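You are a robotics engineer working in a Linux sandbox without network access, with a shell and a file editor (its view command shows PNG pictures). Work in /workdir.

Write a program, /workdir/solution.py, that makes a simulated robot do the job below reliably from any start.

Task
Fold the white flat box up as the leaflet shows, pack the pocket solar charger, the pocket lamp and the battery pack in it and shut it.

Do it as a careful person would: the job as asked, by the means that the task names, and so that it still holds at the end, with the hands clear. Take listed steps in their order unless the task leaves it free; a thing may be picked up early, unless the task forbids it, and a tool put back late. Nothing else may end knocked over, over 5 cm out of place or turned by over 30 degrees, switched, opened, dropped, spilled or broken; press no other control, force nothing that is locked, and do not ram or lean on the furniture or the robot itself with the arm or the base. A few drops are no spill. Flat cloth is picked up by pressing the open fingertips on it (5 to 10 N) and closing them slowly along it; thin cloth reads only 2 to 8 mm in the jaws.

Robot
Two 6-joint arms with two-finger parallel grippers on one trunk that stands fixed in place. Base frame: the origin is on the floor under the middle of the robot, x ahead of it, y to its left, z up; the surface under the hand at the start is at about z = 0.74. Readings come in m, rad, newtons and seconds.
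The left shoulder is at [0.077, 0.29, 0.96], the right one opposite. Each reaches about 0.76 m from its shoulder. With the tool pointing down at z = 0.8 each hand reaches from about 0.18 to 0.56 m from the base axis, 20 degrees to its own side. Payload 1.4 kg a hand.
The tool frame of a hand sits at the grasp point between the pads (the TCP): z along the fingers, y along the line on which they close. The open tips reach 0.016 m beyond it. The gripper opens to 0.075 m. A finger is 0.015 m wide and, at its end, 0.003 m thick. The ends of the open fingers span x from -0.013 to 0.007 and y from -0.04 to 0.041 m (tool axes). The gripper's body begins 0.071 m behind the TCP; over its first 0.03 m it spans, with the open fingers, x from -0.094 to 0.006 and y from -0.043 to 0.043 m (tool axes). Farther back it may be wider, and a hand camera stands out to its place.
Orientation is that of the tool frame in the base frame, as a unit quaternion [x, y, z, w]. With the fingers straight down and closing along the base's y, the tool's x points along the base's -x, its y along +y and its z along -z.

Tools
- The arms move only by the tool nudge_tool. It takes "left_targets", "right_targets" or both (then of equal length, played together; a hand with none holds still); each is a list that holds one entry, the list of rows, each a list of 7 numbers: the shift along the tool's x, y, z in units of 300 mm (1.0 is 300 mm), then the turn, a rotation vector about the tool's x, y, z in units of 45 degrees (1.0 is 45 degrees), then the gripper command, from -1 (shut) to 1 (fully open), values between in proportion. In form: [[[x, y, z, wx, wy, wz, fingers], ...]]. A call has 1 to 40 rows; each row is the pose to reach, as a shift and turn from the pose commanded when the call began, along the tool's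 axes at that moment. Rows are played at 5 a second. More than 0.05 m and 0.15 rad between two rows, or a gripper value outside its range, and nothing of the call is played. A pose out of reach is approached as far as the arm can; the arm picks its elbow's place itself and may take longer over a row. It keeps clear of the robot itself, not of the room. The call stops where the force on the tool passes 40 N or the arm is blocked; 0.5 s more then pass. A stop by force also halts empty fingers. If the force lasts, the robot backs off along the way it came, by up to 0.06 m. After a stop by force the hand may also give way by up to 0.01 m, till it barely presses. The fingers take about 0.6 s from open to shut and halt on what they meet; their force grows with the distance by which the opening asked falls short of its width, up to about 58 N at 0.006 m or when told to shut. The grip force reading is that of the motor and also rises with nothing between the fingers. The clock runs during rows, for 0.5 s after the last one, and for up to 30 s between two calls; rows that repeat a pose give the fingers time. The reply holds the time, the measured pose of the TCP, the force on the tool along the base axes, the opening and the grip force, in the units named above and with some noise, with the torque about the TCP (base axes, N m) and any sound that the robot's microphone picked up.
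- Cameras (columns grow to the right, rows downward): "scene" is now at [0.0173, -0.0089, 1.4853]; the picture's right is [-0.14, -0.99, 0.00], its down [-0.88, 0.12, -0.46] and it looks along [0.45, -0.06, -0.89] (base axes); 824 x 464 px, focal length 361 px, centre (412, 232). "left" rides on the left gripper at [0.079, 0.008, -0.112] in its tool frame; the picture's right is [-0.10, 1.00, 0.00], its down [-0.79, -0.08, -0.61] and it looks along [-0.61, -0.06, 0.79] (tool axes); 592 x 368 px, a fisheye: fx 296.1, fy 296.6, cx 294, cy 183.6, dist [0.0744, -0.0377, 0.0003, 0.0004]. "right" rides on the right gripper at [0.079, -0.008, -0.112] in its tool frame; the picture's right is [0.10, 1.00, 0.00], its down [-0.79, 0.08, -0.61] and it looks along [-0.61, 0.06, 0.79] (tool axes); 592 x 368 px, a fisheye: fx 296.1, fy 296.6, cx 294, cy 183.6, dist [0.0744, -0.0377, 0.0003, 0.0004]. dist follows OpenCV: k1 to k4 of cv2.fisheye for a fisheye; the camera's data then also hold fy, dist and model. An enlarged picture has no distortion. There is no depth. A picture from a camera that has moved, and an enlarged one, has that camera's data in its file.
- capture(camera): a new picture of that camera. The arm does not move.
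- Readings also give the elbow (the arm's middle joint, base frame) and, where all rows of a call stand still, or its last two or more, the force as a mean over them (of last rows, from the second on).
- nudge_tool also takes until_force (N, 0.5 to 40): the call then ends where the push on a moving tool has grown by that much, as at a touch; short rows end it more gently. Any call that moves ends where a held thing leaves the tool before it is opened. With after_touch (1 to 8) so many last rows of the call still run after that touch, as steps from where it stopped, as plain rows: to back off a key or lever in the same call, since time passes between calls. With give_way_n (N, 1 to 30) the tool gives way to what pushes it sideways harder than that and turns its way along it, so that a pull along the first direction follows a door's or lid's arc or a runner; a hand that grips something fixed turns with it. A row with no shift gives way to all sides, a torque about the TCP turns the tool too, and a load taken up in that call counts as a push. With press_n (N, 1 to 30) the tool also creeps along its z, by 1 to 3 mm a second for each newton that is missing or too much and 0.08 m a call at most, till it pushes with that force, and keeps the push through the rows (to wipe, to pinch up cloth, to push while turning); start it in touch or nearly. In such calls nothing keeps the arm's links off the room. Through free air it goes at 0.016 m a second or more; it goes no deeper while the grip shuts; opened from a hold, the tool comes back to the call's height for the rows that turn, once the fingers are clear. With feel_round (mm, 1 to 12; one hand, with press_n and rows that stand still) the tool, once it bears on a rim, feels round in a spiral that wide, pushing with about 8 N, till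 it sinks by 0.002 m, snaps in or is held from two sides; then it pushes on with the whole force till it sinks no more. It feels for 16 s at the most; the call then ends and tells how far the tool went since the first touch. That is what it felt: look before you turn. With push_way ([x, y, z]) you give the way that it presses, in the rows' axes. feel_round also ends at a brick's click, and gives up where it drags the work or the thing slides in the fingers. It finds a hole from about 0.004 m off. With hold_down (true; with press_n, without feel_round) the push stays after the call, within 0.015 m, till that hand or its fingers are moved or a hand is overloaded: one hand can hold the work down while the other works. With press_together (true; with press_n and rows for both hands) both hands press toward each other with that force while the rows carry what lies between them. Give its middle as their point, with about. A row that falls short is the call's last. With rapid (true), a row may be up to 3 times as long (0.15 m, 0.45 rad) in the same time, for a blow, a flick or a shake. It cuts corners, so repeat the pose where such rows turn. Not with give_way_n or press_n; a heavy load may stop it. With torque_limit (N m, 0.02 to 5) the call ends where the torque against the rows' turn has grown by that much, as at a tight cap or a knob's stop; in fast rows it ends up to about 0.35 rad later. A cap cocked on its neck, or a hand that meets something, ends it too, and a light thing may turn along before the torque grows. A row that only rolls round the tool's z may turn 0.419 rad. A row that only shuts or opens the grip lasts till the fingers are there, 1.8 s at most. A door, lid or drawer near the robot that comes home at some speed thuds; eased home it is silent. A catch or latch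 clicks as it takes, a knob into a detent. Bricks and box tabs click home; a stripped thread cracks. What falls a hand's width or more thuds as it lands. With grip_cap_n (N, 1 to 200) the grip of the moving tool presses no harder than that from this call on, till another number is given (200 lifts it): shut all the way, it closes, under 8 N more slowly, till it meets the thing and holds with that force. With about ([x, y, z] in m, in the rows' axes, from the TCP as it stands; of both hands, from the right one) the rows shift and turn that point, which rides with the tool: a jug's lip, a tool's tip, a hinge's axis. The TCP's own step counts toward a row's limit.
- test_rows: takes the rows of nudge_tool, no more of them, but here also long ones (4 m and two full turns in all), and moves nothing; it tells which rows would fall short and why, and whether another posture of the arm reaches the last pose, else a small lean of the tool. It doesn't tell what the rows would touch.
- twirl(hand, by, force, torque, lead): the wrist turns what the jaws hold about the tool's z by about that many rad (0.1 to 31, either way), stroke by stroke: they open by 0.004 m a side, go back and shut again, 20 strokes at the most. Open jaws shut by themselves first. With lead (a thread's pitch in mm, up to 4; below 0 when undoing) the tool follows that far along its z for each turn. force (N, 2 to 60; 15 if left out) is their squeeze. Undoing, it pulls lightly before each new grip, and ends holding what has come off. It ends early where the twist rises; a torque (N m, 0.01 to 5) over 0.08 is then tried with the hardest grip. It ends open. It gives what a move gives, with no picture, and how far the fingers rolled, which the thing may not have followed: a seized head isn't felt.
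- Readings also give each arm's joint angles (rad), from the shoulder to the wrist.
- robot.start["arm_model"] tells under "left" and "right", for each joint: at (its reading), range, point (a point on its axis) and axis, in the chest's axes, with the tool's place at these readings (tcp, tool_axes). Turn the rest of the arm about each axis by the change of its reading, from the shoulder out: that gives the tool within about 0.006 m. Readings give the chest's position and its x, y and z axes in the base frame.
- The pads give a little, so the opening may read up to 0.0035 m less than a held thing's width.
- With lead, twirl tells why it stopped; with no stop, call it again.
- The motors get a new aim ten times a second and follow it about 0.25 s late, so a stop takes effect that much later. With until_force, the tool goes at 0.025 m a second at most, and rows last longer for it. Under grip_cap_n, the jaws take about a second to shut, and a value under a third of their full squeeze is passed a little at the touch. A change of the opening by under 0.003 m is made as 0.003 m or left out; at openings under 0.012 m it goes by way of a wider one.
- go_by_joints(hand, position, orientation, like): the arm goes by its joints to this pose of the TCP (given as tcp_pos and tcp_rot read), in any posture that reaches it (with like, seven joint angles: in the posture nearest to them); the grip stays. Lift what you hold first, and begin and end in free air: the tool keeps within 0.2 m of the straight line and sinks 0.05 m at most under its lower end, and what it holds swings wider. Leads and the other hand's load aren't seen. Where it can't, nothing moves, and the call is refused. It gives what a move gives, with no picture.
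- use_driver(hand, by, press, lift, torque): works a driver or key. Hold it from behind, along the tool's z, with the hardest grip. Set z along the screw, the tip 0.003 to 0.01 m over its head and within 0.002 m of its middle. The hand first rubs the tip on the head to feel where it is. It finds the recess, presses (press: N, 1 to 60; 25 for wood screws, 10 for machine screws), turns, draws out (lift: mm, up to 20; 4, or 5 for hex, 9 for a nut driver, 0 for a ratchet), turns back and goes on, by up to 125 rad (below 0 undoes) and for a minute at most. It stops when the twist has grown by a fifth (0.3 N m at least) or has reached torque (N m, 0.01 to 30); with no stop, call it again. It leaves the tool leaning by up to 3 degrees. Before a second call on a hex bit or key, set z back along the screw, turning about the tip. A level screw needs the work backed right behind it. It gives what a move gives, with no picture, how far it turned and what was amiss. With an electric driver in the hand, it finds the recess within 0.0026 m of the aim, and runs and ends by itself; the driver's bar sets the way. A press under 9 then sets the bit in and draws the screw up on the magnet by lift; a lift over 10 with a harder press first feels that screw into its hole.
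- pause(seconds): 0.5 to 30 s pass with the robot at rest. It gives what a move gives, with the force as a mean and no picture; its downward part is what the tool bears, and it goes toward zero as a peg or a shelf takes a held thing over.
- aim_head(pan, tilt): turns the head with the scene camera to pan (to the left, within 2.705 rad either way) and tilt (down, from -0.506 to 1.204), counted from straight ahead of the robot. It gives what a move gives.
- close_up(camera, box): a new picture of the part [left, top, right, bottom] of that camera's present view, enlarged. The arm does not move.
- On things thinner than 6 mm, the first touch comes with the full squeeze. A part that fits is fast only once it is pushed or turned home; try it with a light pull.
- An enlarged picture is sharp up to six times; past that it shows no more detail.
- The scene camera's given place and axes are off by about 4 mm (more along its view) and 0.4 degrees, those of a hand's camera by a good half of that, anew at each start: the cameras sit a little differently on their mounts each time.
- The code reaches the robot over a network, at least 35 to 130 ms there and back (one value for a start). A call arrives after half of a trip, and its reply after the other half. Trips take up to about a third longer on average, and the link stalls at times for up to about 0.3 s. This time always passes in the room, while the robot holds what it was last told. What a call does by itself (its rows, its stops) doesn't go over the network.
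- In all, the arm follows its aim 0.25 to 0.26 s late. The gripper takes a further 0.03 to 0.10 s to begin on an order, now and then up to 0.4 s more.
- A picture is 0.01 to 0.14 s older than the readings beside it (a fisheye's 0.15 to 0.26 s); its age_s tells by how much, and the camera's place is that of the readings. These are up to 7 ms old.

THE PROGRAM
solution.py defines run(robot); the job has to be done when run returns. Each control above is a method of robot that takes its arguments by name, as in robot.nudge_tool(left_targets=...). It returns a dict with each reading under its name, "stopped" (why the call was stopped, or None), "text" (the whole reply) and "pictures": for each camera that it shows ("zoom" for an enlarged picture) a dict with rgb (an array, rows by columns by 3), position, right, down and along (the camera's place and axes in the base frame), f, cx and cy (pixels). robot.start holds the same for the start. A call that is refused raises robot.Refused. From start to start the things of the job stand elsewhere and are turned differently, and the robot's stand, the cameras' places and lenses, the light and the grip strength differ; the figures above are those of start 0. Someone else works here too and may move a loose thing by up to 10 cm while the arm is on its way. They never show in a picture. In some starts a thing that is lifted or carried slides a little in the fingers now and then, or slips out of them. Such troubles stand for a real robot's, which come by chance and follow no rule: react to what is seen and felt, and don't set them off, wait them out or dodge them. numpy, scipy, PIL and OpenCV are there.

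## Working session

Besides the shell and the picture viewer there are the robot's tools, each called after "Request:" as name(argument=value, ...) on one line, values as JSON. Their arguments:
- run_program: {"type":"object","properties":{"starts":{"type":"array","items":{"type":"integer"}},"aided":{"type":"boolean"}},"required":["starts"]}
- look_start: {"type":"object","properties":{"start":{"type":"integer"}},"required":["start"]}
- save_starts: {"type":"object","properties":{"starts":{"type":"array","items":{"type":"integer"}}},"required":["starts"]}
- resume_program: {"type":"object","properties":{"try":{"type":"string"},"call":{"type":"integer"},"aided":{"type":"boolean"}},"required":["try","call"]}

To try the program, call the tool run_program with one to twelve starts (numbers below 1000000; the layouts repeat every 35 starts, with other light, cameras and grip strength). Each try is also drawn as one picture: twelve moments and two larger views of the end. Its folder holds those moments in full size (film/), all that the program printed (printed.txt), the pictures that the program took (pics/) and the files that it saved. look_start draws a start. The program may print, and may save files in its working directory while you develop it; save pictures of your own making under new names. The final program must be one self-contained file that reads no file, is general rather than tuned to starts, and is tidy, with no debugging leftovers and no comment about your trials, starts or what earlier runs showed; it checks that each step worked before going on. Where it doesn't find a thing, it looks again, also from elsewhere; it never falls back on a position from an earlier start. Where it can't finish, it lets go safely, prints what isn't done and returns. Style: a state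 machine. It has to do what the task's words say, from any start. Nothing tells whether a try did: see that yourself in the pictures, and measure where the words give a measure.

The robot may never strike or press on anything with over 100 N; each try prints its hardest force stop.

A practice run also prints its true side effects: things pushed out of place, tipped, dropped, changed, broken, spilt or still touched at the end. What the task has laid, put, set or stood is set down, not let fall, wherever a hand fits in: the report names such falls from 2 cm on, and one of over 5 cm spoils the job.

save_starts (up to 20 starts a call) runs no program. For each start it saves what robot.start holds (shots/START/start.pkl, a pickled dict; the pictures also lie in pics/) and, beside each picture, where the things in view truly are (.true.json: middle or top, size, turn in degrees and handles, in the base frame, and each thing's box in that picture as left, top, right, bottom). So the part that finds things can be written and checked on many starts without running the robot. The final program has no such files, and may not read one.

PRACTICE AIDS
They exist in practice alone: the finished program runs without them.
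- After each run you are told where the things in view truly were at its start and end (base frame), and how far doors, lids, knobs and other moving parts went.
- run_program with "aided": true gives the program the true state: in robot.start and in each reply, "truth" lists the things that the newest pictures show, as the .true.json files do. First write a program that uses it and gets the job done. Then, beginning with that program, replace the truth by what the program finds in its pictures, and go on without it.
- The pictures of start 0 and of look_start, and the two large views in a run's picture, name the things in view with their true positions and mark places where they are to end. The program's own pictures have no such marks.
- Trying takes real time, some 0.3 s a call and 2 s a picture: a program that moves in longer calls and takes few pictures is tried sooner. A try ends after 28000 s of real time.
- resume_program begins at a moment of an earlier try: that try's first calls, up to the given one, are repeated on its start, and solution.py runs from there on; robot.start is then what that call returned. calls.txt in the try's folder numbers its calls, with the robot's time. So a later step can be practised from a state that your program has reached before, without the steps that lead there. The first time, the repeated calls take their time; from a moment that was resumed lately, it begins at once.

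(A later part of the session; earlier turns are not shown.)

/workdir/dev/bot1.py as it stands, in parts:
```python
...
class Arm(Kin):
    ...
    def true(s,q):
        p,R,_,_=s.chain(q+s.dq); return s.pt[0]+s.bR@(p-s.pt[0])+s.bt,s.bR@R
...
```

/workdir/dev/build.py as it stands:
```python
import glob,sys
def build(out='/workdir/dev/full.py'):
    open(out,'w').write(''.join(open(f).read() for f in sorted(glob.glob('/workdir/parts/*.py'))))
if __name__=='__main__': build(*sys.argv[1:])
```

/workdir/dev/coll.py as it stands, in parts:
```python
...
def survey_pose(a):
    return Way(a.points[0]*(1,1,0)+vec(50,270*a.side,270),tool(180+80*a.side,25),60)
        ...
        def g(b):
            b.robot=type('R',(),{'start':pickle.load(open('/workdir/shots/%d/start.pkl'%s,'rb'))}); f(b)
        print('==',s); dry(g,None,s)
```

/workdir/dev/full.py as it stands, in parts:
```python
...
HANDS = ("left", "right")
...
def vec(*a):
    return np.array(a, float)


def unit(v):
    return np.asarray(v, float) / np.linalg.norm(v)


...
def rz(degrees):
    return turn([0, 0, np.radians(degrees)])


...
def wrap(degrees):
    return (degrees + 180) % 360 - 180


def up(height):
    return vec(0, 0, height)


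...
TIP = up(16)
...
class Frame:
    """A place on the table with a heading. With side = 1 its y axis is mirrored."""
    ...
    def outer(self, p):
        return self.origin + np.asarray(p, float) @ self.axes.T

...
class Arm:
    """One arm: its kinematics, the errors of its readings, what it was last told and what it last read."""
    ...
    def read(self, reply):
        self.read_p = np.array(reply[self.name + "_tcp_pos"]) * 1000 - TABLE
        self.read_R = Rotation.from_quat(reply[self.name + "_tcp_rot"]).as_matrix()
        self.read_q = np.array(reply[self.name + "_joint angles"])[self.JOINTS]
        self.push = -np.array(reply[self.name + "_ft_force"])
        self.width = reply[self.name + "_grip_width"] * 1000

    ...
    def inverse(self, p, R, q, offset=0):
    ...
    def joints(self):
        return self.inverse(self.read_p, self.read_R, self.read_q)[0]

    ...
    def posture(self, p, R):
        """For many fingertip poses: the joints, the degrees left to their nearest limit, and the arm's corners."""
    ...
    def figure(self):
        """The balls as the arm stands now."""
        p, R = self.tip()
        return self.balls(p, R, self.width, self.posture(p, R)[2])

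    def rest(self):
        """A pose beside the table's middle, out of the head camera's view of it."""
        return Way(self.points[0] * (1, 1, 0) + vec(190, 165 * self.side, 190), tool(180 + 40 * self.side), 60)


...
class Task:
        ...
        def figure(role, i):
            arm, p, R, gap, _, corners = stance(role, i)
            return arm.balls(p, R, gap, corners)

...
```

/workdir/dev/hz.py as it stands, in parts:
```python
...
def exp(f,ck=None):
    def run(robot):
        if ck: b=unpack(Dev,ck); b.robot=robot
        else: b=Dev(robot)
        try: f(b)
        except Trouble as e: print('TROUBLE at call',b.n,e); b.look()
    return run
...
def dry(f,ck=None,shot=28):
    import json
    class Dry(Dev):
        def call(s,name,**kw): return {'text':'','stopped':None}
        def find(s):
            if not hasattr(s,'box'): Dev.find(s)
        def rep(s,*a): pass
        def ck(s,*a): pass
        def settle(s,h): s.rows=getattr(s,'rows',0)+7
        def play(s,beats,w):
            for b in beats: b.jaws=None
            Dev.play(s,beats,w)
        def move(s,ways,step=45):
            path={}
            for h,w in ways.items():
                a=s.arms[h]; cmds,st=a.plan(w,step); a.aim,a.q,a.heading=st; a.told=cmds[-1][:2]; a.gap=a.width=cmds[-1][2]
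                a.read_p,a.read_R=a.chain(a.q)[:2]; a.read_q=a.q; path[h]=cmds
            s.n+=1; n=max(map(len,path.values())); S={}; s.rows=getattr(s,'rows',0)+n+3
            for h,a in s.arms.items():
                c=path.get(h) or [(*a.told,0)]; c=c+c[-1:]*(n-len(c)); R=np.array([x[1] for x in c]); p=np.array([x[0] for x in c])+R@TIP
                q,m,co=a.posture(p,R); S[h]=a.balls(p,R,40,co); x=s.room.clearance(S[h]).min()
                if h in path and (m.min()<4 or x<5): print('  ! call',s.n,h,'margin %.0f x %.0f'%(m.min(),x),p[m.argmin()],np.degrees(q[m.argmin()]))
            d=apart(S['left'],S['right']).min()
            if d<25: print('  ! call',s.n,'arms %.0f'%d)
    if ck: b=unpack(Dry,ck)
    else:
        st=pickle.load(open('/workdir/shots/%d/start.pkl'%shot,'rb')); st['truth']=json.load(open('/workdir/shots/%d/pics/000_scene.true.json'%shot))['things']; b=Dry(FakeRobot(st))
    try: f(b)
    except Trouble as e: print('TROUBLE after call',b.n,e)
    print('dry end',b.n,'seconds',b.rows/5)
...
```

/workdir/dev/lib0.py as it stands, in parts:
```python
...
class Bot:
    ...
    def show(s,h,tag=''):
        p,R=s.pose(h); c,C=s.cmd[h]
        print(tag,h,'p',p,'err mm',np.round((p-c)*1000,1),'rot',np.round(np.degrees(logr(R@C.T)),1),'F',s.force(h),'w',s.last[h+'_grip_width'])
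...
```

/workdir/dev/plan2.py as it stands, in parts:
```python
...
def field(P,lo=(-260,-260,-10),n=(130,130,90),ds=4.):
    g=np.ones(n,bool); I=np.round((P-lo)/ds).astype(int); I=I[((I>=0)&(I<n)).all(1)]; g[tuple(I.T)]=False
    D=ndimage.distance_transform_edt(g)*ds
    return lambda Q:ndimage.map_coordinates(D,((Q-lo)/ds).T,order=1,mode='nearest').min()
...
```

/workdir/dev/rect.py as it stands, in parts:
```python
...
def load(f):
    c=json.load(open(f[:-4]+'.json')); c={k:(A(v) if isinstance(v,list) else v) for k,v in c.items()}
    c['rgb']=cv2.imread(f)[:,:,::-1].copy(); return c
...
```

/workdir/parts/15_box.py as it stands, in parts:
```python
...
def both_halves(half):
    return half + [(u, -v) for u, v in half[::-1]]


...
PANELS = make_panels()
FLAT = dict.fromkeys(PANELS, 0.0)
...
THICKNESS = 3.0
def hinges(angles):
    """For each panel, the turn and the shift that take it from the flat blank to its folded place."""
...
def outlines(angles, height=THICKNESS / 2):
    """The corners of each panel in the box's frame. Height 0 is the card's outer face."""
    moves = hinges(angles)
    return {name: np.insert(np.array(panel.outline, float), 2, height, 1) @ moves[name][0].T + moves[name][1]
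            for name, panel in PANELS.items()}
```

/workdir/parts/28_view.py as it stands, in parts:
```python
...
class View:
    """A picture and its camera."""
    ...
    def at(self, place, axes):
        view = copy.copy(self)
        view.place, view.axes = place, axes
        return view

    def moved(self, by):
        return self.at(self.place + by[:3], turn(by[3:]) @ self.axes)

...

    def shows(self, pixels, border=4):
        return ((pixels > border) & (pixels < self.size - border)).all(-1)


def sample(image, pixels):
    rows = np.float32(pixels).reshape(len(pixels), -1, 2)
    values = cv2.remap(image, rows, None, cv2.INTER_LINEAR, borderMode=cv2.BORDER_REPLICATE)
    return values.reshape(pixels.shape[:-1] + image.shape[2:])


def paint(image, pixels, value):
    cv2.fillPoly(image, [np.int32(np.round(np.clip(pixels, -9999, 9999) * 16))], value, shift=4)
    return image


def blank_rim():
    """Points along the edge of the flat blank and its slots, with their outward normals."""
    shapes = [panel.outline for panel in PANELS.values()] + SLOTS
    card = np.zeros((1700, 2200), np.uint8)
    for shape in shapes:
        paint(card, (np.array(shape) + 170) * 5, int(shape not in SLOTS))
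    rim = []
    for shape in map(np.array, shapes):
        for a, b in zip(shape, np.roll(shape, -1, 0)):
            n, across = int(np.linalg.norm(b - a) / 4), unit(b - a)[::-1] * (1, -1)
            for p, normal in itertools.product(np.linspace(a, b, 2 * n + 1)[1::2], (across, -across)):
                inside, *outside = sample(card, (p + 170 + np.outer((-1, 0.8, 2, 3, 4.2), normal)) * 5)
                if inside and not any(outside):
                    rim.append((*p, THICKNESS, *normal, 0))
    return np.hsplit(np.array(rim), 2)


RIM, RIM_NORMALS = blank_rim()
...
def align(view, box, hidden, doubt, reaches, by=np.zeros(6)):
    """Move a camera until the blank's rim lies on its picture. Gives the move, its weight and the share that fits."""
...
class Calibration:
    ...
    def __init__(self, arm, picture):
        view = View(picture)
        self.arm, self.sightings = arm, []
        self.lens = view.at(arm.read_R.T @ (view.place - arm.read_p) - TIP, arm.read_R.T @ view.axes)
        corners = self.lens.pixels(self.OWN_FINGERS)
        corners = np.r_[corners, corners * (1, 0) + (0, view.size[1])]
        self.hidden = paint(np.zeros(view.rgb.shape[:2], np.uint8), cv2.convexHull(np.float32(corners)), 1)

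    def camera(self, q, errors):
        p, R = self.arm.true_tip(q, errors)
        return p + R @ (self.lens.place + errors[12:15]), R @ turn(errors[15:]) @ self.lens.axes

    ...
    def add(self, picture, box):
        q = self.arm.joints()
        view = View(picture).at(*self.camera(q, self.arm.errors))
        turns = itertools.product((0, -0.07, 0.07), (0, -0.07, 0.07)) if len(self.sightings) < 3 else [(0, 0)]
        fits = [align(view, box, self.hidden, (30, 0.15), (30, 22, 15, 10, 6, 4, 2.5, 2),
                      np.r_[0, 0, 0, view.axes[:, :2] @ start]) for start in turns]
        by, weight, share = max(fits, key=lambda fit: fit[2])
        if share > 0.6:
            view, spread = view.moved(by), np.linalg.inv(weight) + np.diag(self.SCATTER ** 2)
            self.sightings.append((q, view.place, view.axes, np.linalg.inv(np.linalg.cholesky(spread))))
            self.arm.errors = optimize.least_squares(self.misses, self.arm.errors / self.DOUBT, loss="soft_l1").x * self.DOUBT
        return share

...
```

View /workdir/pics/a.png

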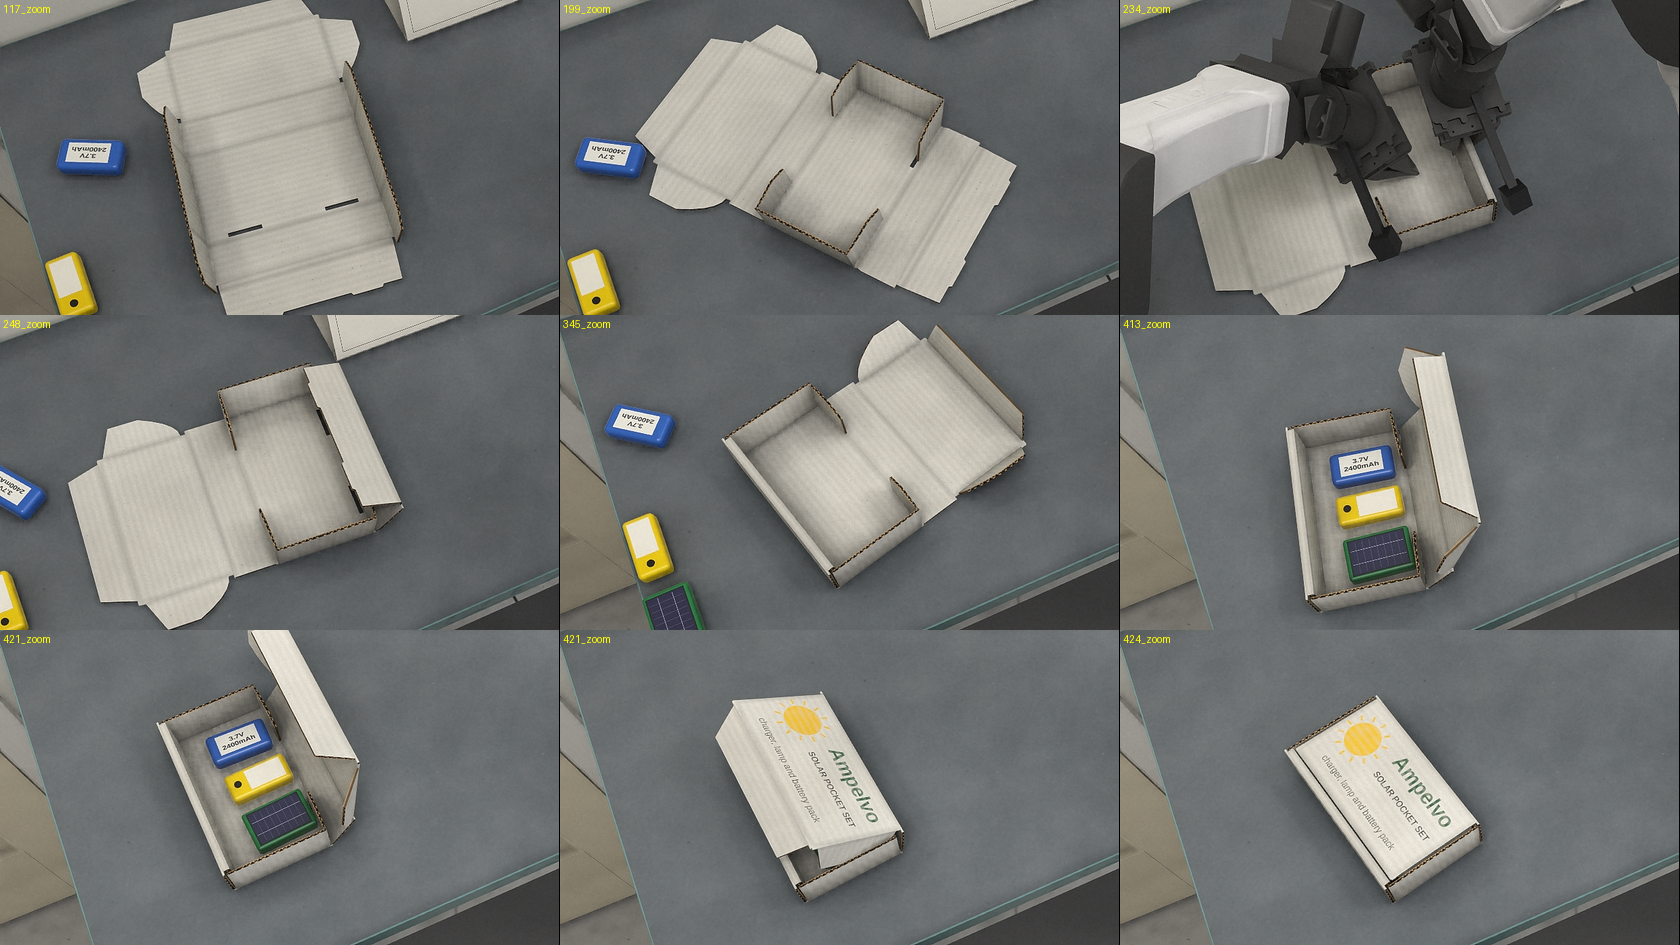

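```bash
cd /workdir; python3 - <<'E'
s=open('/workdir/parts/28_view.py').read()
s=s.replace("if share > 0.6:","if share > 0.45:")
s=s.replace('''    def shows(self''','''    def ground(self):
        """For each pixel, the place on the table top that it shows."""
        pixels = np.stack(np.meshgrid(*map(np.arange, self.size)), -1)
        rays = np.insert((pixels - self.centre) / self.focal, 2, 1, -1) @ self.axes.T
        return self.place - rays * self.place[2] / np.minimum(rays[..., 2:], -0.05)

    def shade(self, points):
        """Where the points seem to lie on the table top."""
        return self.place + (points - self.place) * self.place[2] / (self.place[2] - points[..., 2:])

    def shows(self''')
s=s.replace('''def blank_rim():''','''def paint_hull(image, pixels, value):
    return paint(image, cv2.convexHull(np.float32(pixels)), value)


def blank_rim():''')
s=s.replace("self.hidden = paint(np.zeros(view.rgb.shape[:2], np.uint8), cv2.convexHull(np.float32(corners)), 1)","self.hidden = paint_hull(np.zeros(view.rgb.shape[:2], np.uint8), corners, 1)")
open('/workdir/parts/28_view.py','w').write(s)
s=open('/workdir/parts/15_box.py').read()
s+='''

Item = namedtuple("Item", "size hues slot")
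ITEMS = {"solar charger": Item((70, 48, 16), (55, 84), -51),
         "lamp": Item((70, 34, 18), (17, 36), 5),
         "battery pack": Item((69, 38, 19), (100, 119), 56)}


def block(size, margin=0):
    """The corners of a thing that lies on the table."""
    length, width, height = size
    return vec(*itertools.product((-length / 2 - margin, length / 2 + margin), (-width / 2 - margin, width / 2 + margin), (0, height)))
'''
open('/workdir/parts/15_box.py','w').write(s)
E
cat > parts/29_room.py <<'E'


# ---------------------------------------------------------------------------------------------------- the room

CELL, CORNER = 5, vec(-100, -1000)
PLAN = np.stack(np.meshgrid(np.arange(-100, 1000, CELL), np.arange(-1000, 600, CELL), 0.0, indexing="ij"), -1)[:, :, 0]
PLATFORM = vec((170, -365, 125), (170, 365, 125), (-200, 365, 125), (-200, -365, 125))


def cells(points):
    """Places as pixels of a picture of the table from above."""
    return (points[..., 1::-1] - CORNER[::-1]) / CELL


def lookup(field, points):
    i = np.clip(np.int32((points[..., :2] - CORNER) / CELL + 0.5), 0, np.array(field.shape[:2]) - 1)
    return field[i[..., 0], i[..., 1]]


def empty_plan():
    return np.zeros(PLAN.shape[:2], np.uint8)


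def distance_from(mask):
    return cv2.distanceTransform(np.uint8(mask == 0), cv2.DIST_L2, 5) * CELL


def tones(rgb, blur=0.8):
    """The logarithm of the brightness, and how much bluer than red each pixel is."""
    r, g, b = np.moveaxis(np.log(cv2.GaussianBlur(np.float32(rgb), (0, 0), blur) + 8), -1, 0)
    return np.stack([(r + g + b) / 3, b - r], -1)


class Room:
    """The table top, and the things on and behind it that must not be touched."""

    LAYER, TALLEST = 20, 280

    def __init__(self, views, table, card, loose):
        bare, contrast = np.zeros(PLAN.shape[:2], bool), table[1] - card[1]
        for view in views:
            pixels = view.pixels(PLAN)
            light, blue = np.moveaxis(sample(tones(view.rgb, 1.2), pixels) - table, -1, 0)
            bare |= view.shows(pixels) & (-0.7 < light) & (light < 0.36) & (-0.42 * contrast < blue) & (blue < 0.16)
        eye, movable = views[0], empty_plan()
        for shape in loose:
            paint_hull(movable, cells(eye.shade(shape)), 1)
        movable = distance_from(movable) < 13
        self.covered = paint_hull(empty_plan(), cells(eye.shade(PLATFORM)), 1) > 0
        solid = ndimage.binary_opening(bare & ~self.covered, np.ones((4, 4)))
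        labels, _ = ndimage.label(solid | movable | (distance_from(self.covered) < 13))
        hull = cv2.convexHull(np.float32(PLAN[solid & np.isin(labels, labels[movable])][:, :2]))[:, 0]
        top = paint(empty_plan(), cells(hull), 1)
        self.inside = distance_from(1 - top) - distance_from(top)
        behind = np.zeros_like(bare)
        for a, b in zip(hull, np.roll(hull, -1, 0)):
            outward = unit(b - a)[::-1] * (1, -1)
            if outward @ unit(a + b) > 0.75 and np.linalg.norm(b - a) > 60:
                behind |= (PLAN[..., :2] - a) @ outward > 0
        bare = ndimage.binary_dilation(bare) | movable | self.covered
        self.taken = column = ~bare & ((self.inside > 12) | behind)
        layers = []
        for z in range(0, 2 * self.TALLEST, self.LAYER):
            layers.append(column & (z <= self.TALLEST))
            column = column & ~lookup(bare, eye.shade(PLAN + up(z + self.LAYER / 2)))
        self.space = ndimage.distance_transform_edt(~np.stack(layers, -1), (CELL, CELL, self.LAYER)).astype(np.float32)

    def distance(self, points):
        i = np.clip(np.int32((points - (*CORNER, 0)) / (CELL, CELL, self.LAYER) + 0.5), 0, np.array(self.space.shape) - 1)
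        return self.space[i[..., 0], i[..., 1], i[..., 2]]

    def clearance(self, balls, push=0):
        """The room that an arm has to the things, the robot's platform and the table."""
        balls, radii = balls[..., :Arm.BELOW_ELBOW, :], Arm.RADII[:Arm.BELOW_ELBOW]
        platform = np.linalg.norm(np.maximum(balls[..., ::2] - PLATFORM[0, ::2], 0), axis=-1) - 2 * push
        room = (np.minimum(platform, self.distance(balls)) - radii).min(-1)
        return np.minimum(room, 2 * ((balls[..., 2] - radii)[..., Arm.FINGERS:8].min(-1) - 3))
E
cat > parts/40_see.py <<'E'


# ---------------------------------------------------------------------------------------------------- the seeing

def cut_edges():
    """For the panels whose corrugated edge shows when they stand: points on that edge and their outward normals."""
    edges = {}
    for name, panel in PANELS.items():
        if name.split()[-1] in ("side", "ear", "wing", "flap"):
            outline, points = np.array(panel.outline), []
            for a, b in zip(outline, np.roll(outline, -1, 0)):
                outward = unit(b - a)[::-1] * (1, -1)
                outward *= np.sign(outward @ (a - outline.mean(0)))
                if outward @ np.cross((*panel.axis, 0), up(-1))[:2] > -0.5 and not (name.endswith("side") and abs(outward[0]) > 0.5):
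                    n = int(np.linalg.norm(b - a) / 3)
                    points += [(*p, THICKNESS / 2, *outward, 0) for p in np.linspace(a, b, 2 * n + 1)[1::2]]
            edges[name] = np.hsplit(np.array(points), 2)
    return edges


CUT_EDGES = cut_edges()
FACES = {name: np.array([(*p, z) for z in (0.8, THICKNESS) for p in panel.outline]) for name, panel in PANELS.items()}


def climb(score, x, steps, rounds):
    """The best place near x, by ever smaller steps along each axis."""
    x, steps, best = np.array(x, float), np.array(steps, float), score(x)
    for _ in range(rounds):
        for _ in range(5):
            before = best
            for step in np.r_[np.diag(steps), -np.diag(steps)]:
                value = score(x + step)
                if value > best:
                    x, best = x + step, value
            if best == before:
                break
        steps /= 2
    return x, best


def box_candidates(view, angles, count=3):
    """Poses at which the box, a bright shape on dark ground, fits the picture best."""
    pixels = view.pixels(PLAN)
    light = cv2.copyMakeBorder(sample(tones(view.rgb), pixels)[..., 0], 60, 60, 60, 60, cv2.BORDER_REPLICATE)
    shapes, fits = outlines(angles).values(), []
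    for yaw in range(-180, 180, 5):
        shape = np.zeros((121, 121), np.uint8)
        for outline in shapes:
            paint(shape, (outline @ rz(yaw).T)[:, 1::-1] / CELL + 60, 1)
        ring = cv2.dilate(shape, np.ones((7, 7))) - shape
        lining = shape - cv2.erode(shape, np.ones((7, 7)))
        fit = cv2.matchTemplate(light, np.float32(lining / lining.sum() - ring / ring.sum()), cv2.TM_CCORR)
        fit *= view.shows(pixels) & (np.linalg.norm(PLAN, axis=-1) < 900)
        fits.append((fit.max(), *PLAN.reshape(-1, 3)[fit.argmax(), :2], yaw))
    chosen = []
    for _, *pose in sorted(fits, reverse=True):
        if all(abs(wrap(pose[2] - other[2])) > 25 for other in chosen):
            chosen.append(pose)
    return chosen[:count]


class Sight:
    """A picture of the head camera, read for where it shows card and where bare table."""

    def __init__(self, view, table, card, room, arms, items):
        self.view = view
        self.hidden = np.zeros(view.rgb.shape[:2], np.uint8)
        for balls in arms:
            sizes = (Arm.RADII + 14) * view.focal[0] / np.maximum((balls - view.place) @ view.axes[:, 2], 50)
            for pixel, size in zip(np.clip(view.pixels(balls), -9999, 9999), sizes):
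                cv2.circle(self.hidden, tuple(map(int, pixel)), int(size), 1, -1)
        blind = self.hidden.copy()
        for name, frame in items.items():
            paint_hull(blind, view.pixels(frame.outer(block(ITEMS[name].size, 4))), 1)
        self.open = np.ones(blind.shape, bool)
        if room:
            self.open = lookup((room.inside > 5) & (distance_from(room.taken | room.covered) > 5), view.ground())
        light, blue = np.moveaxis((tones(view.rgb) - table) / (card - table), -1, 0)
        self.card = np.float32(np.clip(4 * np.maximum(light, 0.85 * blue) - 2.1, -1, 1) * (self.open & (blind == 0)))
        brown = card[1] - tones(view.rgb, 1.3)[..., 1]
        self.brown = np.float32(np.clip(brown / 0.25, 0, 1) * (brown < 0.8) * (blind == 0))

    def silhouette(self, frame, moves):
        mask = np.zeros(self.card.shape, np.uint8)
        for name, face in FACES.items():
            paint_hull(mask, self.view.pixels(frame.outer(face @ moves[name][0].T + moves[name][1])), 1)
        return mask

    def score(self, pose, moves):
        """Square millimetres of card under the model, less those of table, plus its cut edges that are seen."""
        frame, view = Frame(*pose), self.view
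        mask = self.silhouette(frame, moves)
        area = cv2.mean(self.card, mask)[0] * cv2.countNonZero(mask) * ((frame.origin - view.place) @ view.axes[:, 2] / view.focal[0]) ** 2
        points = frame.outer(np.concatenate([p @ moves[name][0].T + moves[name][1] for name, (p, _) in CUT_EDGES.items()]))
        normals = np.concatenate([n @ moves[name][0].T for name, (_, n) in CUT_EDGES.items()]) @ frame.axes.T
        facing = np.clip(2 * normals @ unit(view.place - frame.origin), 0, 1)
        return area + 24 * facing @ sample(self.brown, view.pixels(points))

    def agreement(self, pose, angles):
        """The share of the band along the model's outline that looks as it should."""
        mask = self.silhouette(Frame(*pose), hinges(angles))
        band = (cv2.dilate(mask, np.ones((13, 13))) > cv2.erode(mask, np.ones((13, 13)))) & (self.card != 0)
        return np.mean((self.card[band] > 0) == (mask[band] > 0)) if band.sum() > 600 else np.nan

    def place_box(self, pose, angles, coarse=8):
        moves = hinges(angles)
        return climb(lambda x: self.score(x, moves), pose, (coarse, coarse, coarse / 3), int(np.log2(coarse)) + 2)

    def fit_box(self, pose, guesses, free):
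        """The pose and the free angles that fit best, starting from the best of some guesses at the angles."""
        (pose, _), angles = max(((self.place_box(pose, angles), angles) for angles in guesses), key=lambda fit: fit[0][1])
        for name in free:
            trials = ({**angles, name: angle} for angle in (angles[name], *range(0, 130, 3)))
            angles = max(trials, key=lambda trial: self.score(pose, hinges(trial)) - 0.5 * abs(trial[name] - angles[name]))
        x, _ = climb(lambda x: self.score(x[:3], hinges({**angles, **dict(zip(free, x[3:]))})),
                     (*pose, *(angles[name] for name in free)), (2, 2, 0.7, *[4] * len(free)), 3)
        return x[:3], {**angles, **dict(zip(free, x[3:]))}

    def items(self, card):
        """For each of the three things, the places where something of its colour and shape lies, and how well it fits."""
        view, found = self.view, {}
        hue, strength, light = cv2.split(cv2.cvtColor(np.uint8(np.clip(
            view.rgb * np.exp(vec(1, 0, -1) * (card[1] + 0.07) / 2), 0, 255)), cv2.COLOR_RGB2HSV))
        vivid = (strength > 115) & (light > 40) & (self.hidden == 0)
        for name, item in ITEMS.items():
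            found[name], corners = [], block(item.size, -1)
            mask = cv2.morphologyEx(np.uint8(vivid & (hue >= item.hues[0]) & (hue <= item.hues[1])), cv2.MORPH_CLOSE, np.ones((5, 5)))
            for outline in cv2.findContours(mask, cv2.RETR_EXTERNAL, cv2.CHAIN_APPROX_SIMPLE)[0]:
                hull = np.float32(cv2.convexHull(outline)[:, 0])
                rays = np.insert((hull - view.centre) / view.focal, 2, 1, -1) @ view.axes.T
                flat = (view.place - rays * (view.place[2] - item.size[2] / 2) / np.minimum(rays[:, 2:], -0.05))[:, :2]
                middle, sides, yaw = cv2.minAreaRect(np.float32(flat))
                if not 0.5 < sides[0] * sides[1] / (item.size[0] * item.size[1]) < 2.2:
                    continue

                def overlap(pose):
                    model = cv2.convexHull(np.float32(view.pixels(Frame(*pose).outer(corners))))
                    shared = cv2.intersectConvexConvex(model, hull)[0]
                    return shared / (cv2.contourArea(model) + cv2.contourArea(hull) - shared)

                pose, fit = max((climb(overlap, (*middle, yaw + turn), (4, 4, 8), 5) for turn in (0, 90)), key=lambda f: f[1])
                if fit > 0.7:
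                    found[name].append((Frame(*pose), fit))
                    vivid &= paint(np.ones_like(mask), hull, 0) > 0
        return found


def colours(view, box):
    """The tones of the table around the flat blank, and those of the blank."""
    picture = tones(view.rgb)
    ring, lining = (view.pixels(box.outer(RIM + k * RIM_NORMALS)) for k in (16, -12))
    around = sample(picture, ring[view.shows(ring)])
    return np.median(around[around[:, 1] >= np.percentile(around[:, 1], 35)], 0), np.median(sample(picture, lining), 0)
E
python3 dev/build.py; cd dev; cat > p1.py <<'E'
from hz import *
import time,glob
def arms_of(start,r):
    out=[]
    for h in HANDS:
        a=Arm(h,start); a.read(r); out.append(a.figure())
    return out
TN={'solar charger':'pocket solar charger','lamp':'pocket lamp','battery pack':'battery pack'}
def tf(t): return vec(t['centre'][0]*1000,t['centre'][1]*1000,wrap(t['yaw']+90))
def survey(D):
    v=View(D['survey']['pictures']['scene']); t0=time.time(); C=box_candidates(v,FLAT); best=[]
    for c in C:
        table,card=colours(v,Frame(*c)); S=Sight(v,table,card,None,arms_of(D['start'],D['survey']),{}); pose,_=S.place_box(c,FLAT); best.append((S.agreement(pose,FLAT),pose))
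    ag,pose=max(best,key=lambda x:x[0]); T=tf(D['truth']['white flat box']); print('cands',[round(b[0],2) for b in best],pose-T,'%.1fs'%(time.time()-t0))
    z=View(D['blank']['pictures']['zoom']); by,w,sh=align(z,Frame(*pose),np.zeros(z.rgb.shape[:2],np.uint8),(6,0.01),(12,8,4,2.5,2)); print('  by',by[:3],np.degrees(by[3:]),'%.2f'%sh)
    v=v.moved(by); table,card=colours(v,Frame(*pose)); S=Sight(v,table,card,None,arms_of(D['start'],D['survey']),{}); F=S.items(card); items={}
    for n,L in F.items():
        print('  ',n,[(f.pose.round(),round(q,2)) for f,q in L],tf(D['truth'][TN[n]]) if TN[n] in D['truth'] else ''); items[n]=min(L,key=lambda x:np.linalg.norm(x[0].origin[:2]-pose[:2])/1000-x[1])[0]
    t0=time.time(); loose=[Frame(*pose).outer(o) for o in outlines(FLAT).values()]+[f.outer(block(ITEMS[n].size)) for n,f in items.items()]
    R=Room([v,View(D['start']['pictures']['scene']),View(D['rest']['pictures']['scene']).moved(by)],table,card,loose); print('  room %.1fs'%(time.time()-t0),table.round(2)*100,card.round(2)*100)
    return v,R,pose,items,by,table,card
def draw(v,R):
    im=sample(v.rgb,v.pixels(PLAN)).copy(); h=(R.space==0).sum(-1)*20
    im[R.taken]=im[R.taken]*0.4+np.stack([150+0*h,h*0.5,0*h],-1)[R.taken]; im[abs(R.inside)<6]=(0,255,0); im[R.covered]=im[R.covered]//2+np.uint8((0,0,60))
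    return cv2.resize(im[::-1,::-1],None,fx=1.7,fy=1.7)
if __name__=='__main__':
    ims=[]
    for f in sorted(glob.glob('/workdir/runs/*/coll.pkl')):
        D=pickle.load(open(f,'rb')); print(f[14:-9]); v,R,*_=survey(D); ims.append(draw(v,R))
    while len(ims)%3: ims.append(ims[0]*0)
    cv2.imwrite('/workdir/pics/a.png',np.vstack([np.hstack(ims[i:i+3]) for i in range(0,len(ims),3)])[:,:,::-1])
E
python3 p1.py
```

```text
111_start74Traceback (most recent call last):
  File "/workdir/dev/p1.py", line 29, in <module>
    D=pickle.load(open(f,'rb')); print(f[14:-9]); v,R,*_=survey(D); ims.append(draw(v,R))
                                                         ~~~~~~^^^
  File "/workdir/dev/p1.py", line 13, in survey
    table,card=colours(v,Frame(*c)); S=Sight(v,table,card,None,arms_of(D['start'],D['survey']),{}); pose,_=S.place_box(c,FLAT); best.append((S.agreement(pose,FLAT),pose))
                                                               ~~~~~~~^^^^^^^^^^^^^^^^^^^^^^^^
  File "/workdir/dev/p1.py", line 6, in arms_of
    a=Arm(h,start); a.read(r); out.append(a.figure())
                    ~~~~~~^^^
  File "/workdir/dev/full.py", line 146, in read
    self.read_p = np.array(reply[self.name + "_tcp_pos"]) * 1000 - TABLE
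                           ~~~~~^^^^^^^^^^^^^^^^^^^^^^^^
KeyError: 'left_tcp_pos'
```

View /workdir/pics/a.png

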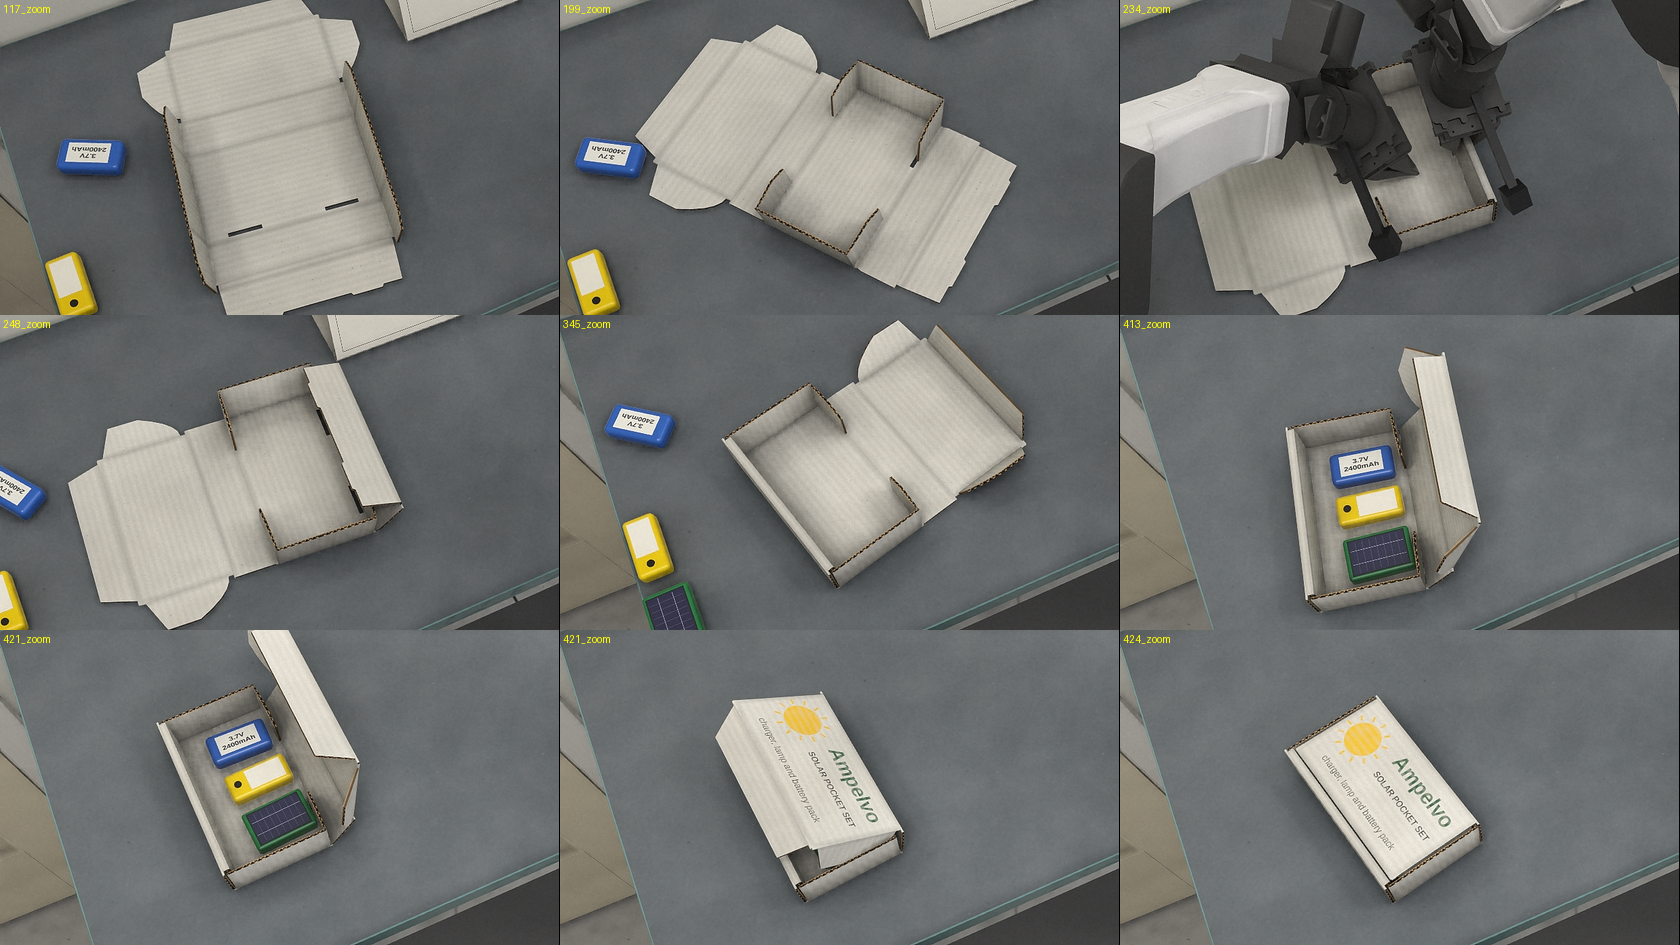

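```bash
cd /workdir; python3 - <<'E'
s=open('/workdir/parts/28_view.py').read()
s=s.replace('''        q = self.arm.joints()
        view = View(picture).at(*self.camera(q, self.arm.errors))
''','''        view = View(picture)
        R = view.axes @ self.lens.axes.T
        q = self.arm.inverse(view.place - R @ (self.lens.place + TIP), R, self.arm.read_q)[0]
        view = view.at(*self.camera(q, self.arm.errors))
''')
open('/workdir/parts/28_view.py','w').write(s)
s=open('/workdir/dev/p1.py').read()
s=s.replace("a=Arm(h,start); a.read(r); out.append(a.figure())","a=Arm(h,start); w=a.rest() if h=='left' else survey_pose(a); out.append(a.balls(w.p,w.R,60,a.posture(w.p,w.R)[2]))").replace("from hz import *","from hz import *\nfrom coll import survey_pose")
open('/workdir/dev/p1.py','w').write(s)
E
python3 dev/build.py; cd dev; python3 p1.py
```

```text
111_start74
cands [np.float64(0.86), np.float64(0.76), np.float64(0.6)] [-2.5  5.5 -0.3] 1.1s
  by [-4.1 12.  -3.1] [-0.5 -0.4 -0.4] 0.92
   solar charger [(array([346.,  39.,  98.]), 0.85)] [345.  33. -82.]
   lamp [(array([499.,  -5.,  19.]), 0.8)] [500.  -9.  18.]
   battery pack [(array([689., -30.,  68.]), 0.81)] [ 690.  -32. -120.]
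  room 0.5s [478.   6.] [540.  -7.]
111_start83
cands [np.float64(0.98), np.float64(0.85), np.float64(0.89)] [-6.   6.5  0.7] 0.7s
  by [-0.4  0.6 -2.8] [-0.2 -0.1  0.2] 0.96
   solar charger [] [274. 141. -64.]Traceback (most recent call last):
  File "/workdir/dev/p1.py", line 30, in <module>
    D=pickle.load(open(f,'rb')); print(f[14:-9]); v,R,*_=survey(D); ims.append(draw(v,R))
                                                         ~~~~~~^^^
  File "/workdir/dev/p1.py", line 19, in survey
    print('  ',n,[(f.pose.round(),round(q,2)) for f,q in L],tf(D['truth'][TN[n]]) if TN[n] in D['truth'] else ''); items[n]=min(L,key=lambda x:np.linalg.norm(x[0].origin[:2]-pose[:2])/1000-x[1])[0]
                                                                                                                            ~~~^^^^^^^^^^^^^^^^^^^^^^^^^^^^^^^^^^^^^^^^^^^^^^^^^^^^^^^^^^^^^^^^^^^
ValueError: min() iterable argument is empty
```

View /workdir/pics/a.png

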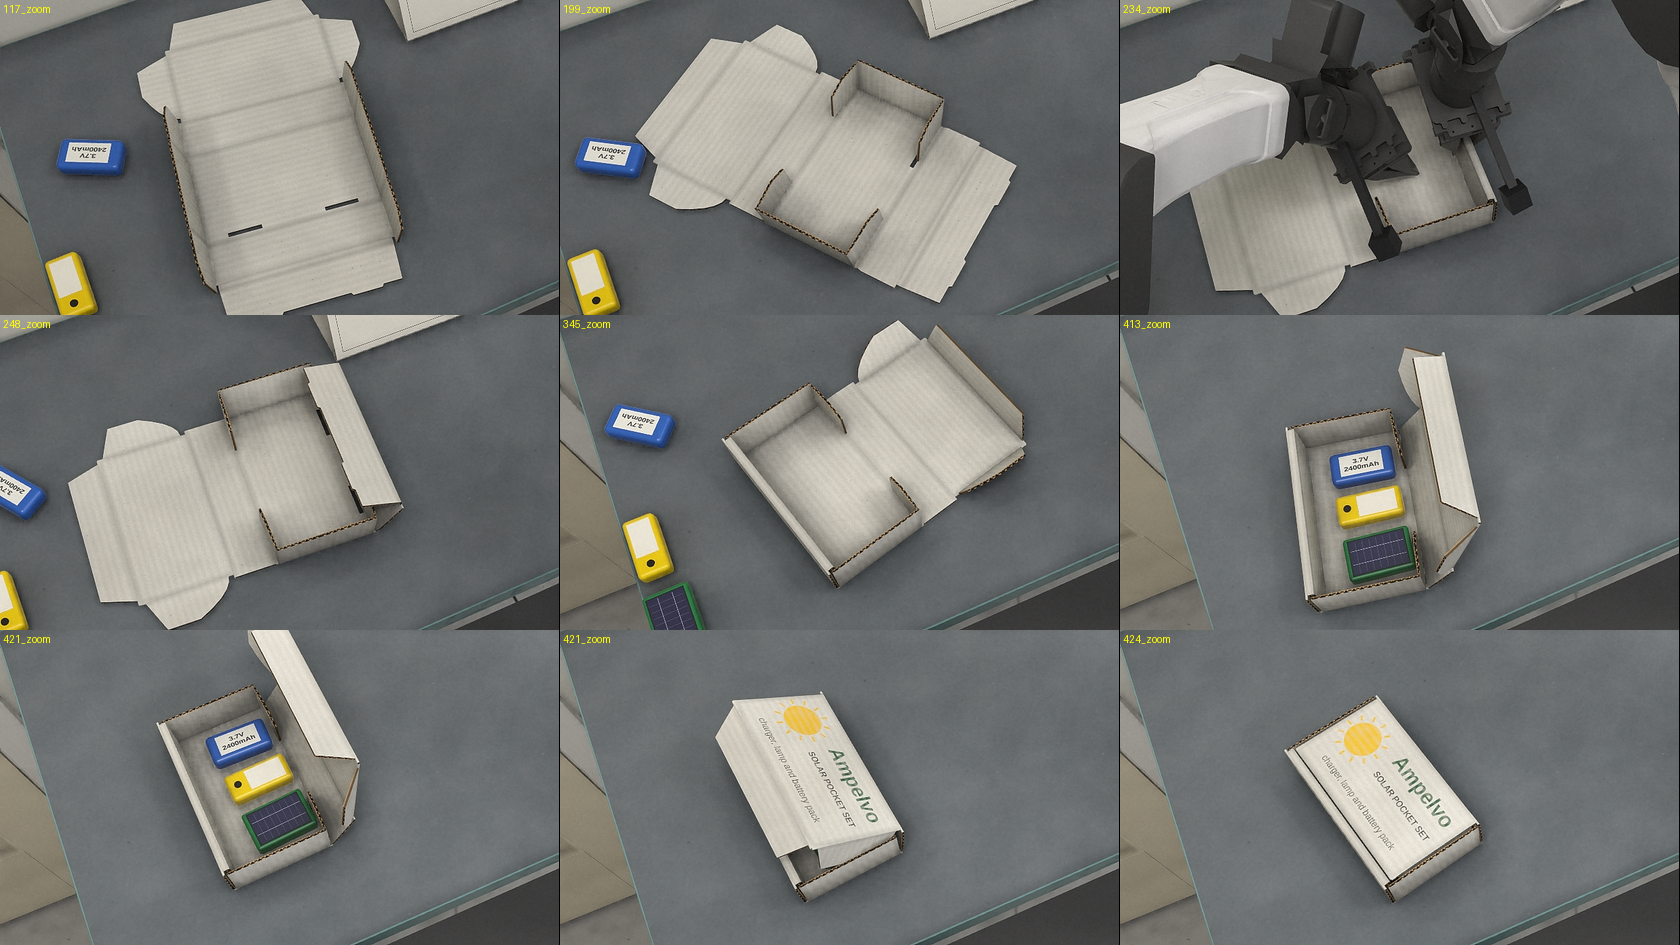

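```bash
cd /workdir; python3 - <<'E'
s=open('/workdir/parts/40_see.py').read()
a=s.index('    def items(self, card):'); b=s.index('def colours(')
s=s[:a]+'''    def items(self):
        """For each of the three things, the places where something of its colour and shape lies, and how well it fits."""
        view, found = self.view, {}
        for name, item in ITEMS.items():
            own = np.array(item.colour, bool)
            vivid = self.balanced[..., own].min(-1) - self.balanced[..., ~own].max(-1) > item.strength
            mask = cv2.morphologyEx(np.uint8(vivid & (self.hidden == 0)), cv2.MORPH_CLOSE, np.ones((5, 5)))
            found[name], corners = [], block(item.size, -1)
            for outline in cv2.findContours(mask, cv2.RETR_EXTERNAL, cv2.CHAIN_APPROX_SIMPLE)[0]:
                hull = np.float32(cv2.convexHull(outline)[:, 0])
                middle, sides, yaw = cv2.minAreaRect(np.float32(view.ground(hull, item.size[2] / 2)[:, :2]))
                if not 0.5 < sides[0] * sides[1] / (item.size[0] * item.size[1]) < 2.2:
                    continue

                def overlap(pose):
                    model = cv2.convexHull(np.float32(view.pixels(Frame(*pose).outer(corners))))
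                    shared = cv2.intersectConvexConvex(model, hull)[0]
                    return shared / (cv2.contourArea(model) + cv2.contourArea(hull) - shared)

                pose, fit = max((climb(overlap, (*middle, yaw + spin), (4, 4, 8), 5) for spin in (0, 90)), key=lambda f: f[1])
                if fit > 0.65:
                    found[name].append((Frame(*pose), fit))
        return found


'''+s[b:]
s=s.replace('''        self.view = view
        self.hidden''','''        self.view = view
        self.balanced = view.rgb * np.exp(vec(1, 0, -1) * (table[1] - 0.1) / 2 - table[0])
        self.hidden''')
s=s.replace("view.ground())","view.ground(np.stack(np.meshgrid(*map(np.arange, view.size)), -1)))")
open('/workdir/parts/40_see.py','w').write(s)
s=open('/workdir/parts/28_view.py').read()
a=s.index('    def ground(self):'); b=s.index('    def shade(')
s=s[:a]+'''    def ground(self, pixels, height=0):
        """The places at a height over the table that the pixels show."""
        rays = np.insert((pixels - self.centre) / self.focal, 2, 1, -1) @ self.axes.T
        return self.place - rays * (self.place[2] - height) / np.minimum(rays[..., 2:], -0.05)

'''+s[b:]
open('/workdir/parts/28_view.py','w').write(s)
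s=open('/workdir/parts/15_box.py').read()
a=s.index('Item = '); b=s.index('def block')
s=s[:a]+'''Item = namedtuple("Item", "size colour strength slot")
ITEMS = {"solar charger": Item((70, 48, 16), (0, 1, 0), 0.07, -51),
         "lamp": Item((70, 34, 18), (1, 1, 0), 0.45, 5),
         "battery pack": Item((69, 38, 19), (0, 0, 1), 0.3, 56)}


'''+s[b:]
s=s.replace('''    length, width, height = size
    return vec(*itertools.product((-length / 2 - margin, length / 2 + margin), (-width / 2 - margin, width / 2 + margin), (0, height)))
''','''    u, v = size[0] / 2 + margin, size[1] / 2 + margin
    outline = both_halves([(-u, v - 3), (3 - u, v), (u - 3, v), (u, v - 3)])
    return np.array([(*p, z) for p in outline for z in (2, size[2] - 1)])
''')
open('/workdir/parts/15_box.py','w').write(s)
E
python3 dev/build.py; cd dev; sed -i 's/S.items(card)/S.items()/' p1.py; cat > p2.py <<'E'
from p1 import *
import json
def rep(tag,v,box,T):
    table,card=colours(v,Frame(*box)); F=Sight(v,table,card,None,[],{}).items(); o=''
    for n,L in F.items():
        if TN[n] not in T: o+=' %24s'%'hidden'; continue
        t=tf(T[TN[n]]); L.sort(key=lambda x:np.linalg.norm(x[0].pose[:2]-t[:2]))
        d=L[0][0].pose-t if L else None
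        o+=' %24s'%('none' if not L else '(%3.0f %3.0f %3.0f) %.2f %s'%(d[0],d[1],(d[2]+90)%180-90,L[0][1],'+%.2f'%max(x[1] for x in L[1:]) if L[1:] else '     '))
    print(tag,o)
for s in range(0,40):
    st=pickle.load(open('/workdir/shots/%d/start.pkl'%s,'rb')); T={t['name']:t for t in json.load(open('/workdir/shots/%d/pics/000_scene.true.json'%s))['things']}
    rep(s,View(st['pictures']['scene']),tf(T['white flat box']),T)
for f in sorted(glob.glob('/workdir/runs/*/coll.pkl')):
    D=pickle.load(open(f,'rb')); rep('z',View(D['items']['pictures']['zoom']),tf(D['truth']['white flat box']),D['truth'])
E
python3 p2.py
```

```text
0  (  2  -4  -2) 0.93       (  2  -4  -0) 0.94       (  1  -3  -2) 0.88      
1  ( -5  -1  -1) 0.97       ( -6  -6   6) 0.84       ( -7  -4   0) 0.93      
2  (  7   0  -4) 0.91       ( 10   2   1) 0.94       ( 15  -0  -1) 0.94      
3  ( -3  -1  -3) 0.91       ( -4  -1  -1) 0.97 +0.72 ( -3  -1  -1) 0.89      
4  ( -4   4  -2) 0.88       ( -3   3   2) 0.89       (  1   4  -4) 0.85      
5  ( -4  -1  -1) 0.94       ( -5  -2   1) 0.72       ( -4  -2  -3) 0.89      
6  (  0   2  -1) 0.93       (  0   2  -1) 0.92       (  1   1  -1) 0.91      
7  ( -0  -4   0) 0.85 +0.72                     none                     none
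8  (  4   4  -3) 0.92 +0.81 (  5   3   2) 0.88       (  5   4   0) 0.89      
9  ( -6  -4   1) 0.91       ( -5  -3  -1) 0.92       ( -6  -4  -0) 0.91      
10  (-11  -1  -1) 0.92 +0.66 (-13  -3   1) 0.92       (-15  -3   2) 0.89      
11  ( -3  -6  -1) 0.96 +0.80 ( -4  -7   1) 0.89       ( -2  -8  -0) 0.91      
12  ( -3   6   4) 0.89 +0.81 ( -4   5  -5) 0.94       ( -2   4   1) 0.87      
13  (  2   8  -2) 0.93       (  3   7  -0) 0.96       (  2   7  -1) 0.93      
14  ( -2   2  -4) 0.87       ( -3   3  -0) 0.96       (  2   2  -1) 0.91      
15  (  2  -2   2) 0.94       (  1  -2   0) 0.95       (  2  -2   1) 0.92      
16  ( -1   1  -3) 0.90 +0.75 ( -1   0  -2) 0.97       ( -2  -6  13) 0.68      
17  ( -3   2  -1) 0.93       ( -4   0  -2) 0.91       ( -5   1  -0) 0.84      
18  ( -4  -2   1) 0.92       ( -4  -3  -2) 0.93                           none
19  (  1   0   2) 0.93 +0.68 (  2   0  -2) 0.95       (  2   0   2) 0.86      
20  ( -2   3   2) 0.94       ( -2   3  -1) 0.97       ( -4   2   4) 0.86      
21  (  3  -1   2) 0.90       (  6  -1   1) 0.89                           none
22  ( -5  -3   3) 0.73       ( -7  -4  -2) 0.95       ( -6  -4  -0) 0.91      
23  (  2  -6   0) 0.96       ( -4  -5   2) 0.93       (  1  -6  -3) 0.89      
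24  (  1  -5   2) 0.95       ( -0  -5   2) 0.96       (  0  -5  -3) 0.89      
25  ( -0  -3  -3) 0.92       (  0  -4   1) 0.95       (  0  -4  -0) 0.93      
26  ( -6   1  -1) 0.92       ( -6   1   1) 0.95       ( -6   2   1) 0.88      
27  (  0   4   2) 0.93       (  2   6   0) 0.70       (  3   3   1) 0.86      
28  ( -2  10  -0) 0.87       (  1   8  -1) 0.91       (  2   9   1) 0.90      
29  (  4   1  -1) 0.90       (  5  -1   1) 0.93       (  1  -8  25) 0.66      
30  ( -3  -2   3) 0.91       ( -4  -1   1) 0.93       ( -5  -1   0) 0.91      
31  ( -3  -3  -1) 0.90                           none ( -3  -3   4) 0.85      
32  (  1  -6  -1) 0.95 +0.75                     none                     none
33  (  1  -2  -1) 0.96       (  2  -2  -3) 0.92       (  5  -2   1) 0.92      
34  (  3   3   4) 0.88                           none (  5   4   1) 0.89      
35  ( -2  -1  -1) 0.91       ( -2  -0   0) 0.92                           none
36  (  9   3  -0) 0.96                           none (  9   3  -0) 0.92      
37  ( -3   2  -2) 0.91       ( -3   1  -0) 0.94 +0.71 ( -3   1  -1) 0.92      
38  ( -1   2  -1) 0.92       ( -4   1  -2) 0.96       ( -1   1   0) 0.89      
39  (  9  -6  -1) 0.93       ( 11  -8   0) 0.92       ( 14  -9  -5) 0.89      
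z  ( -1   3  -1) 0.94       ( -1   1  -0) 0.97       ( -2   1  -2) 0.91      
z  ( -7   6  -1) 0.94       ( -6   6  -0) 0.98       ( -7   7   1) 0.95      
z  (  0   2  -1) 0.92       (  2   1  -0) 0.97       (  4  -2   0) 0.94      
```

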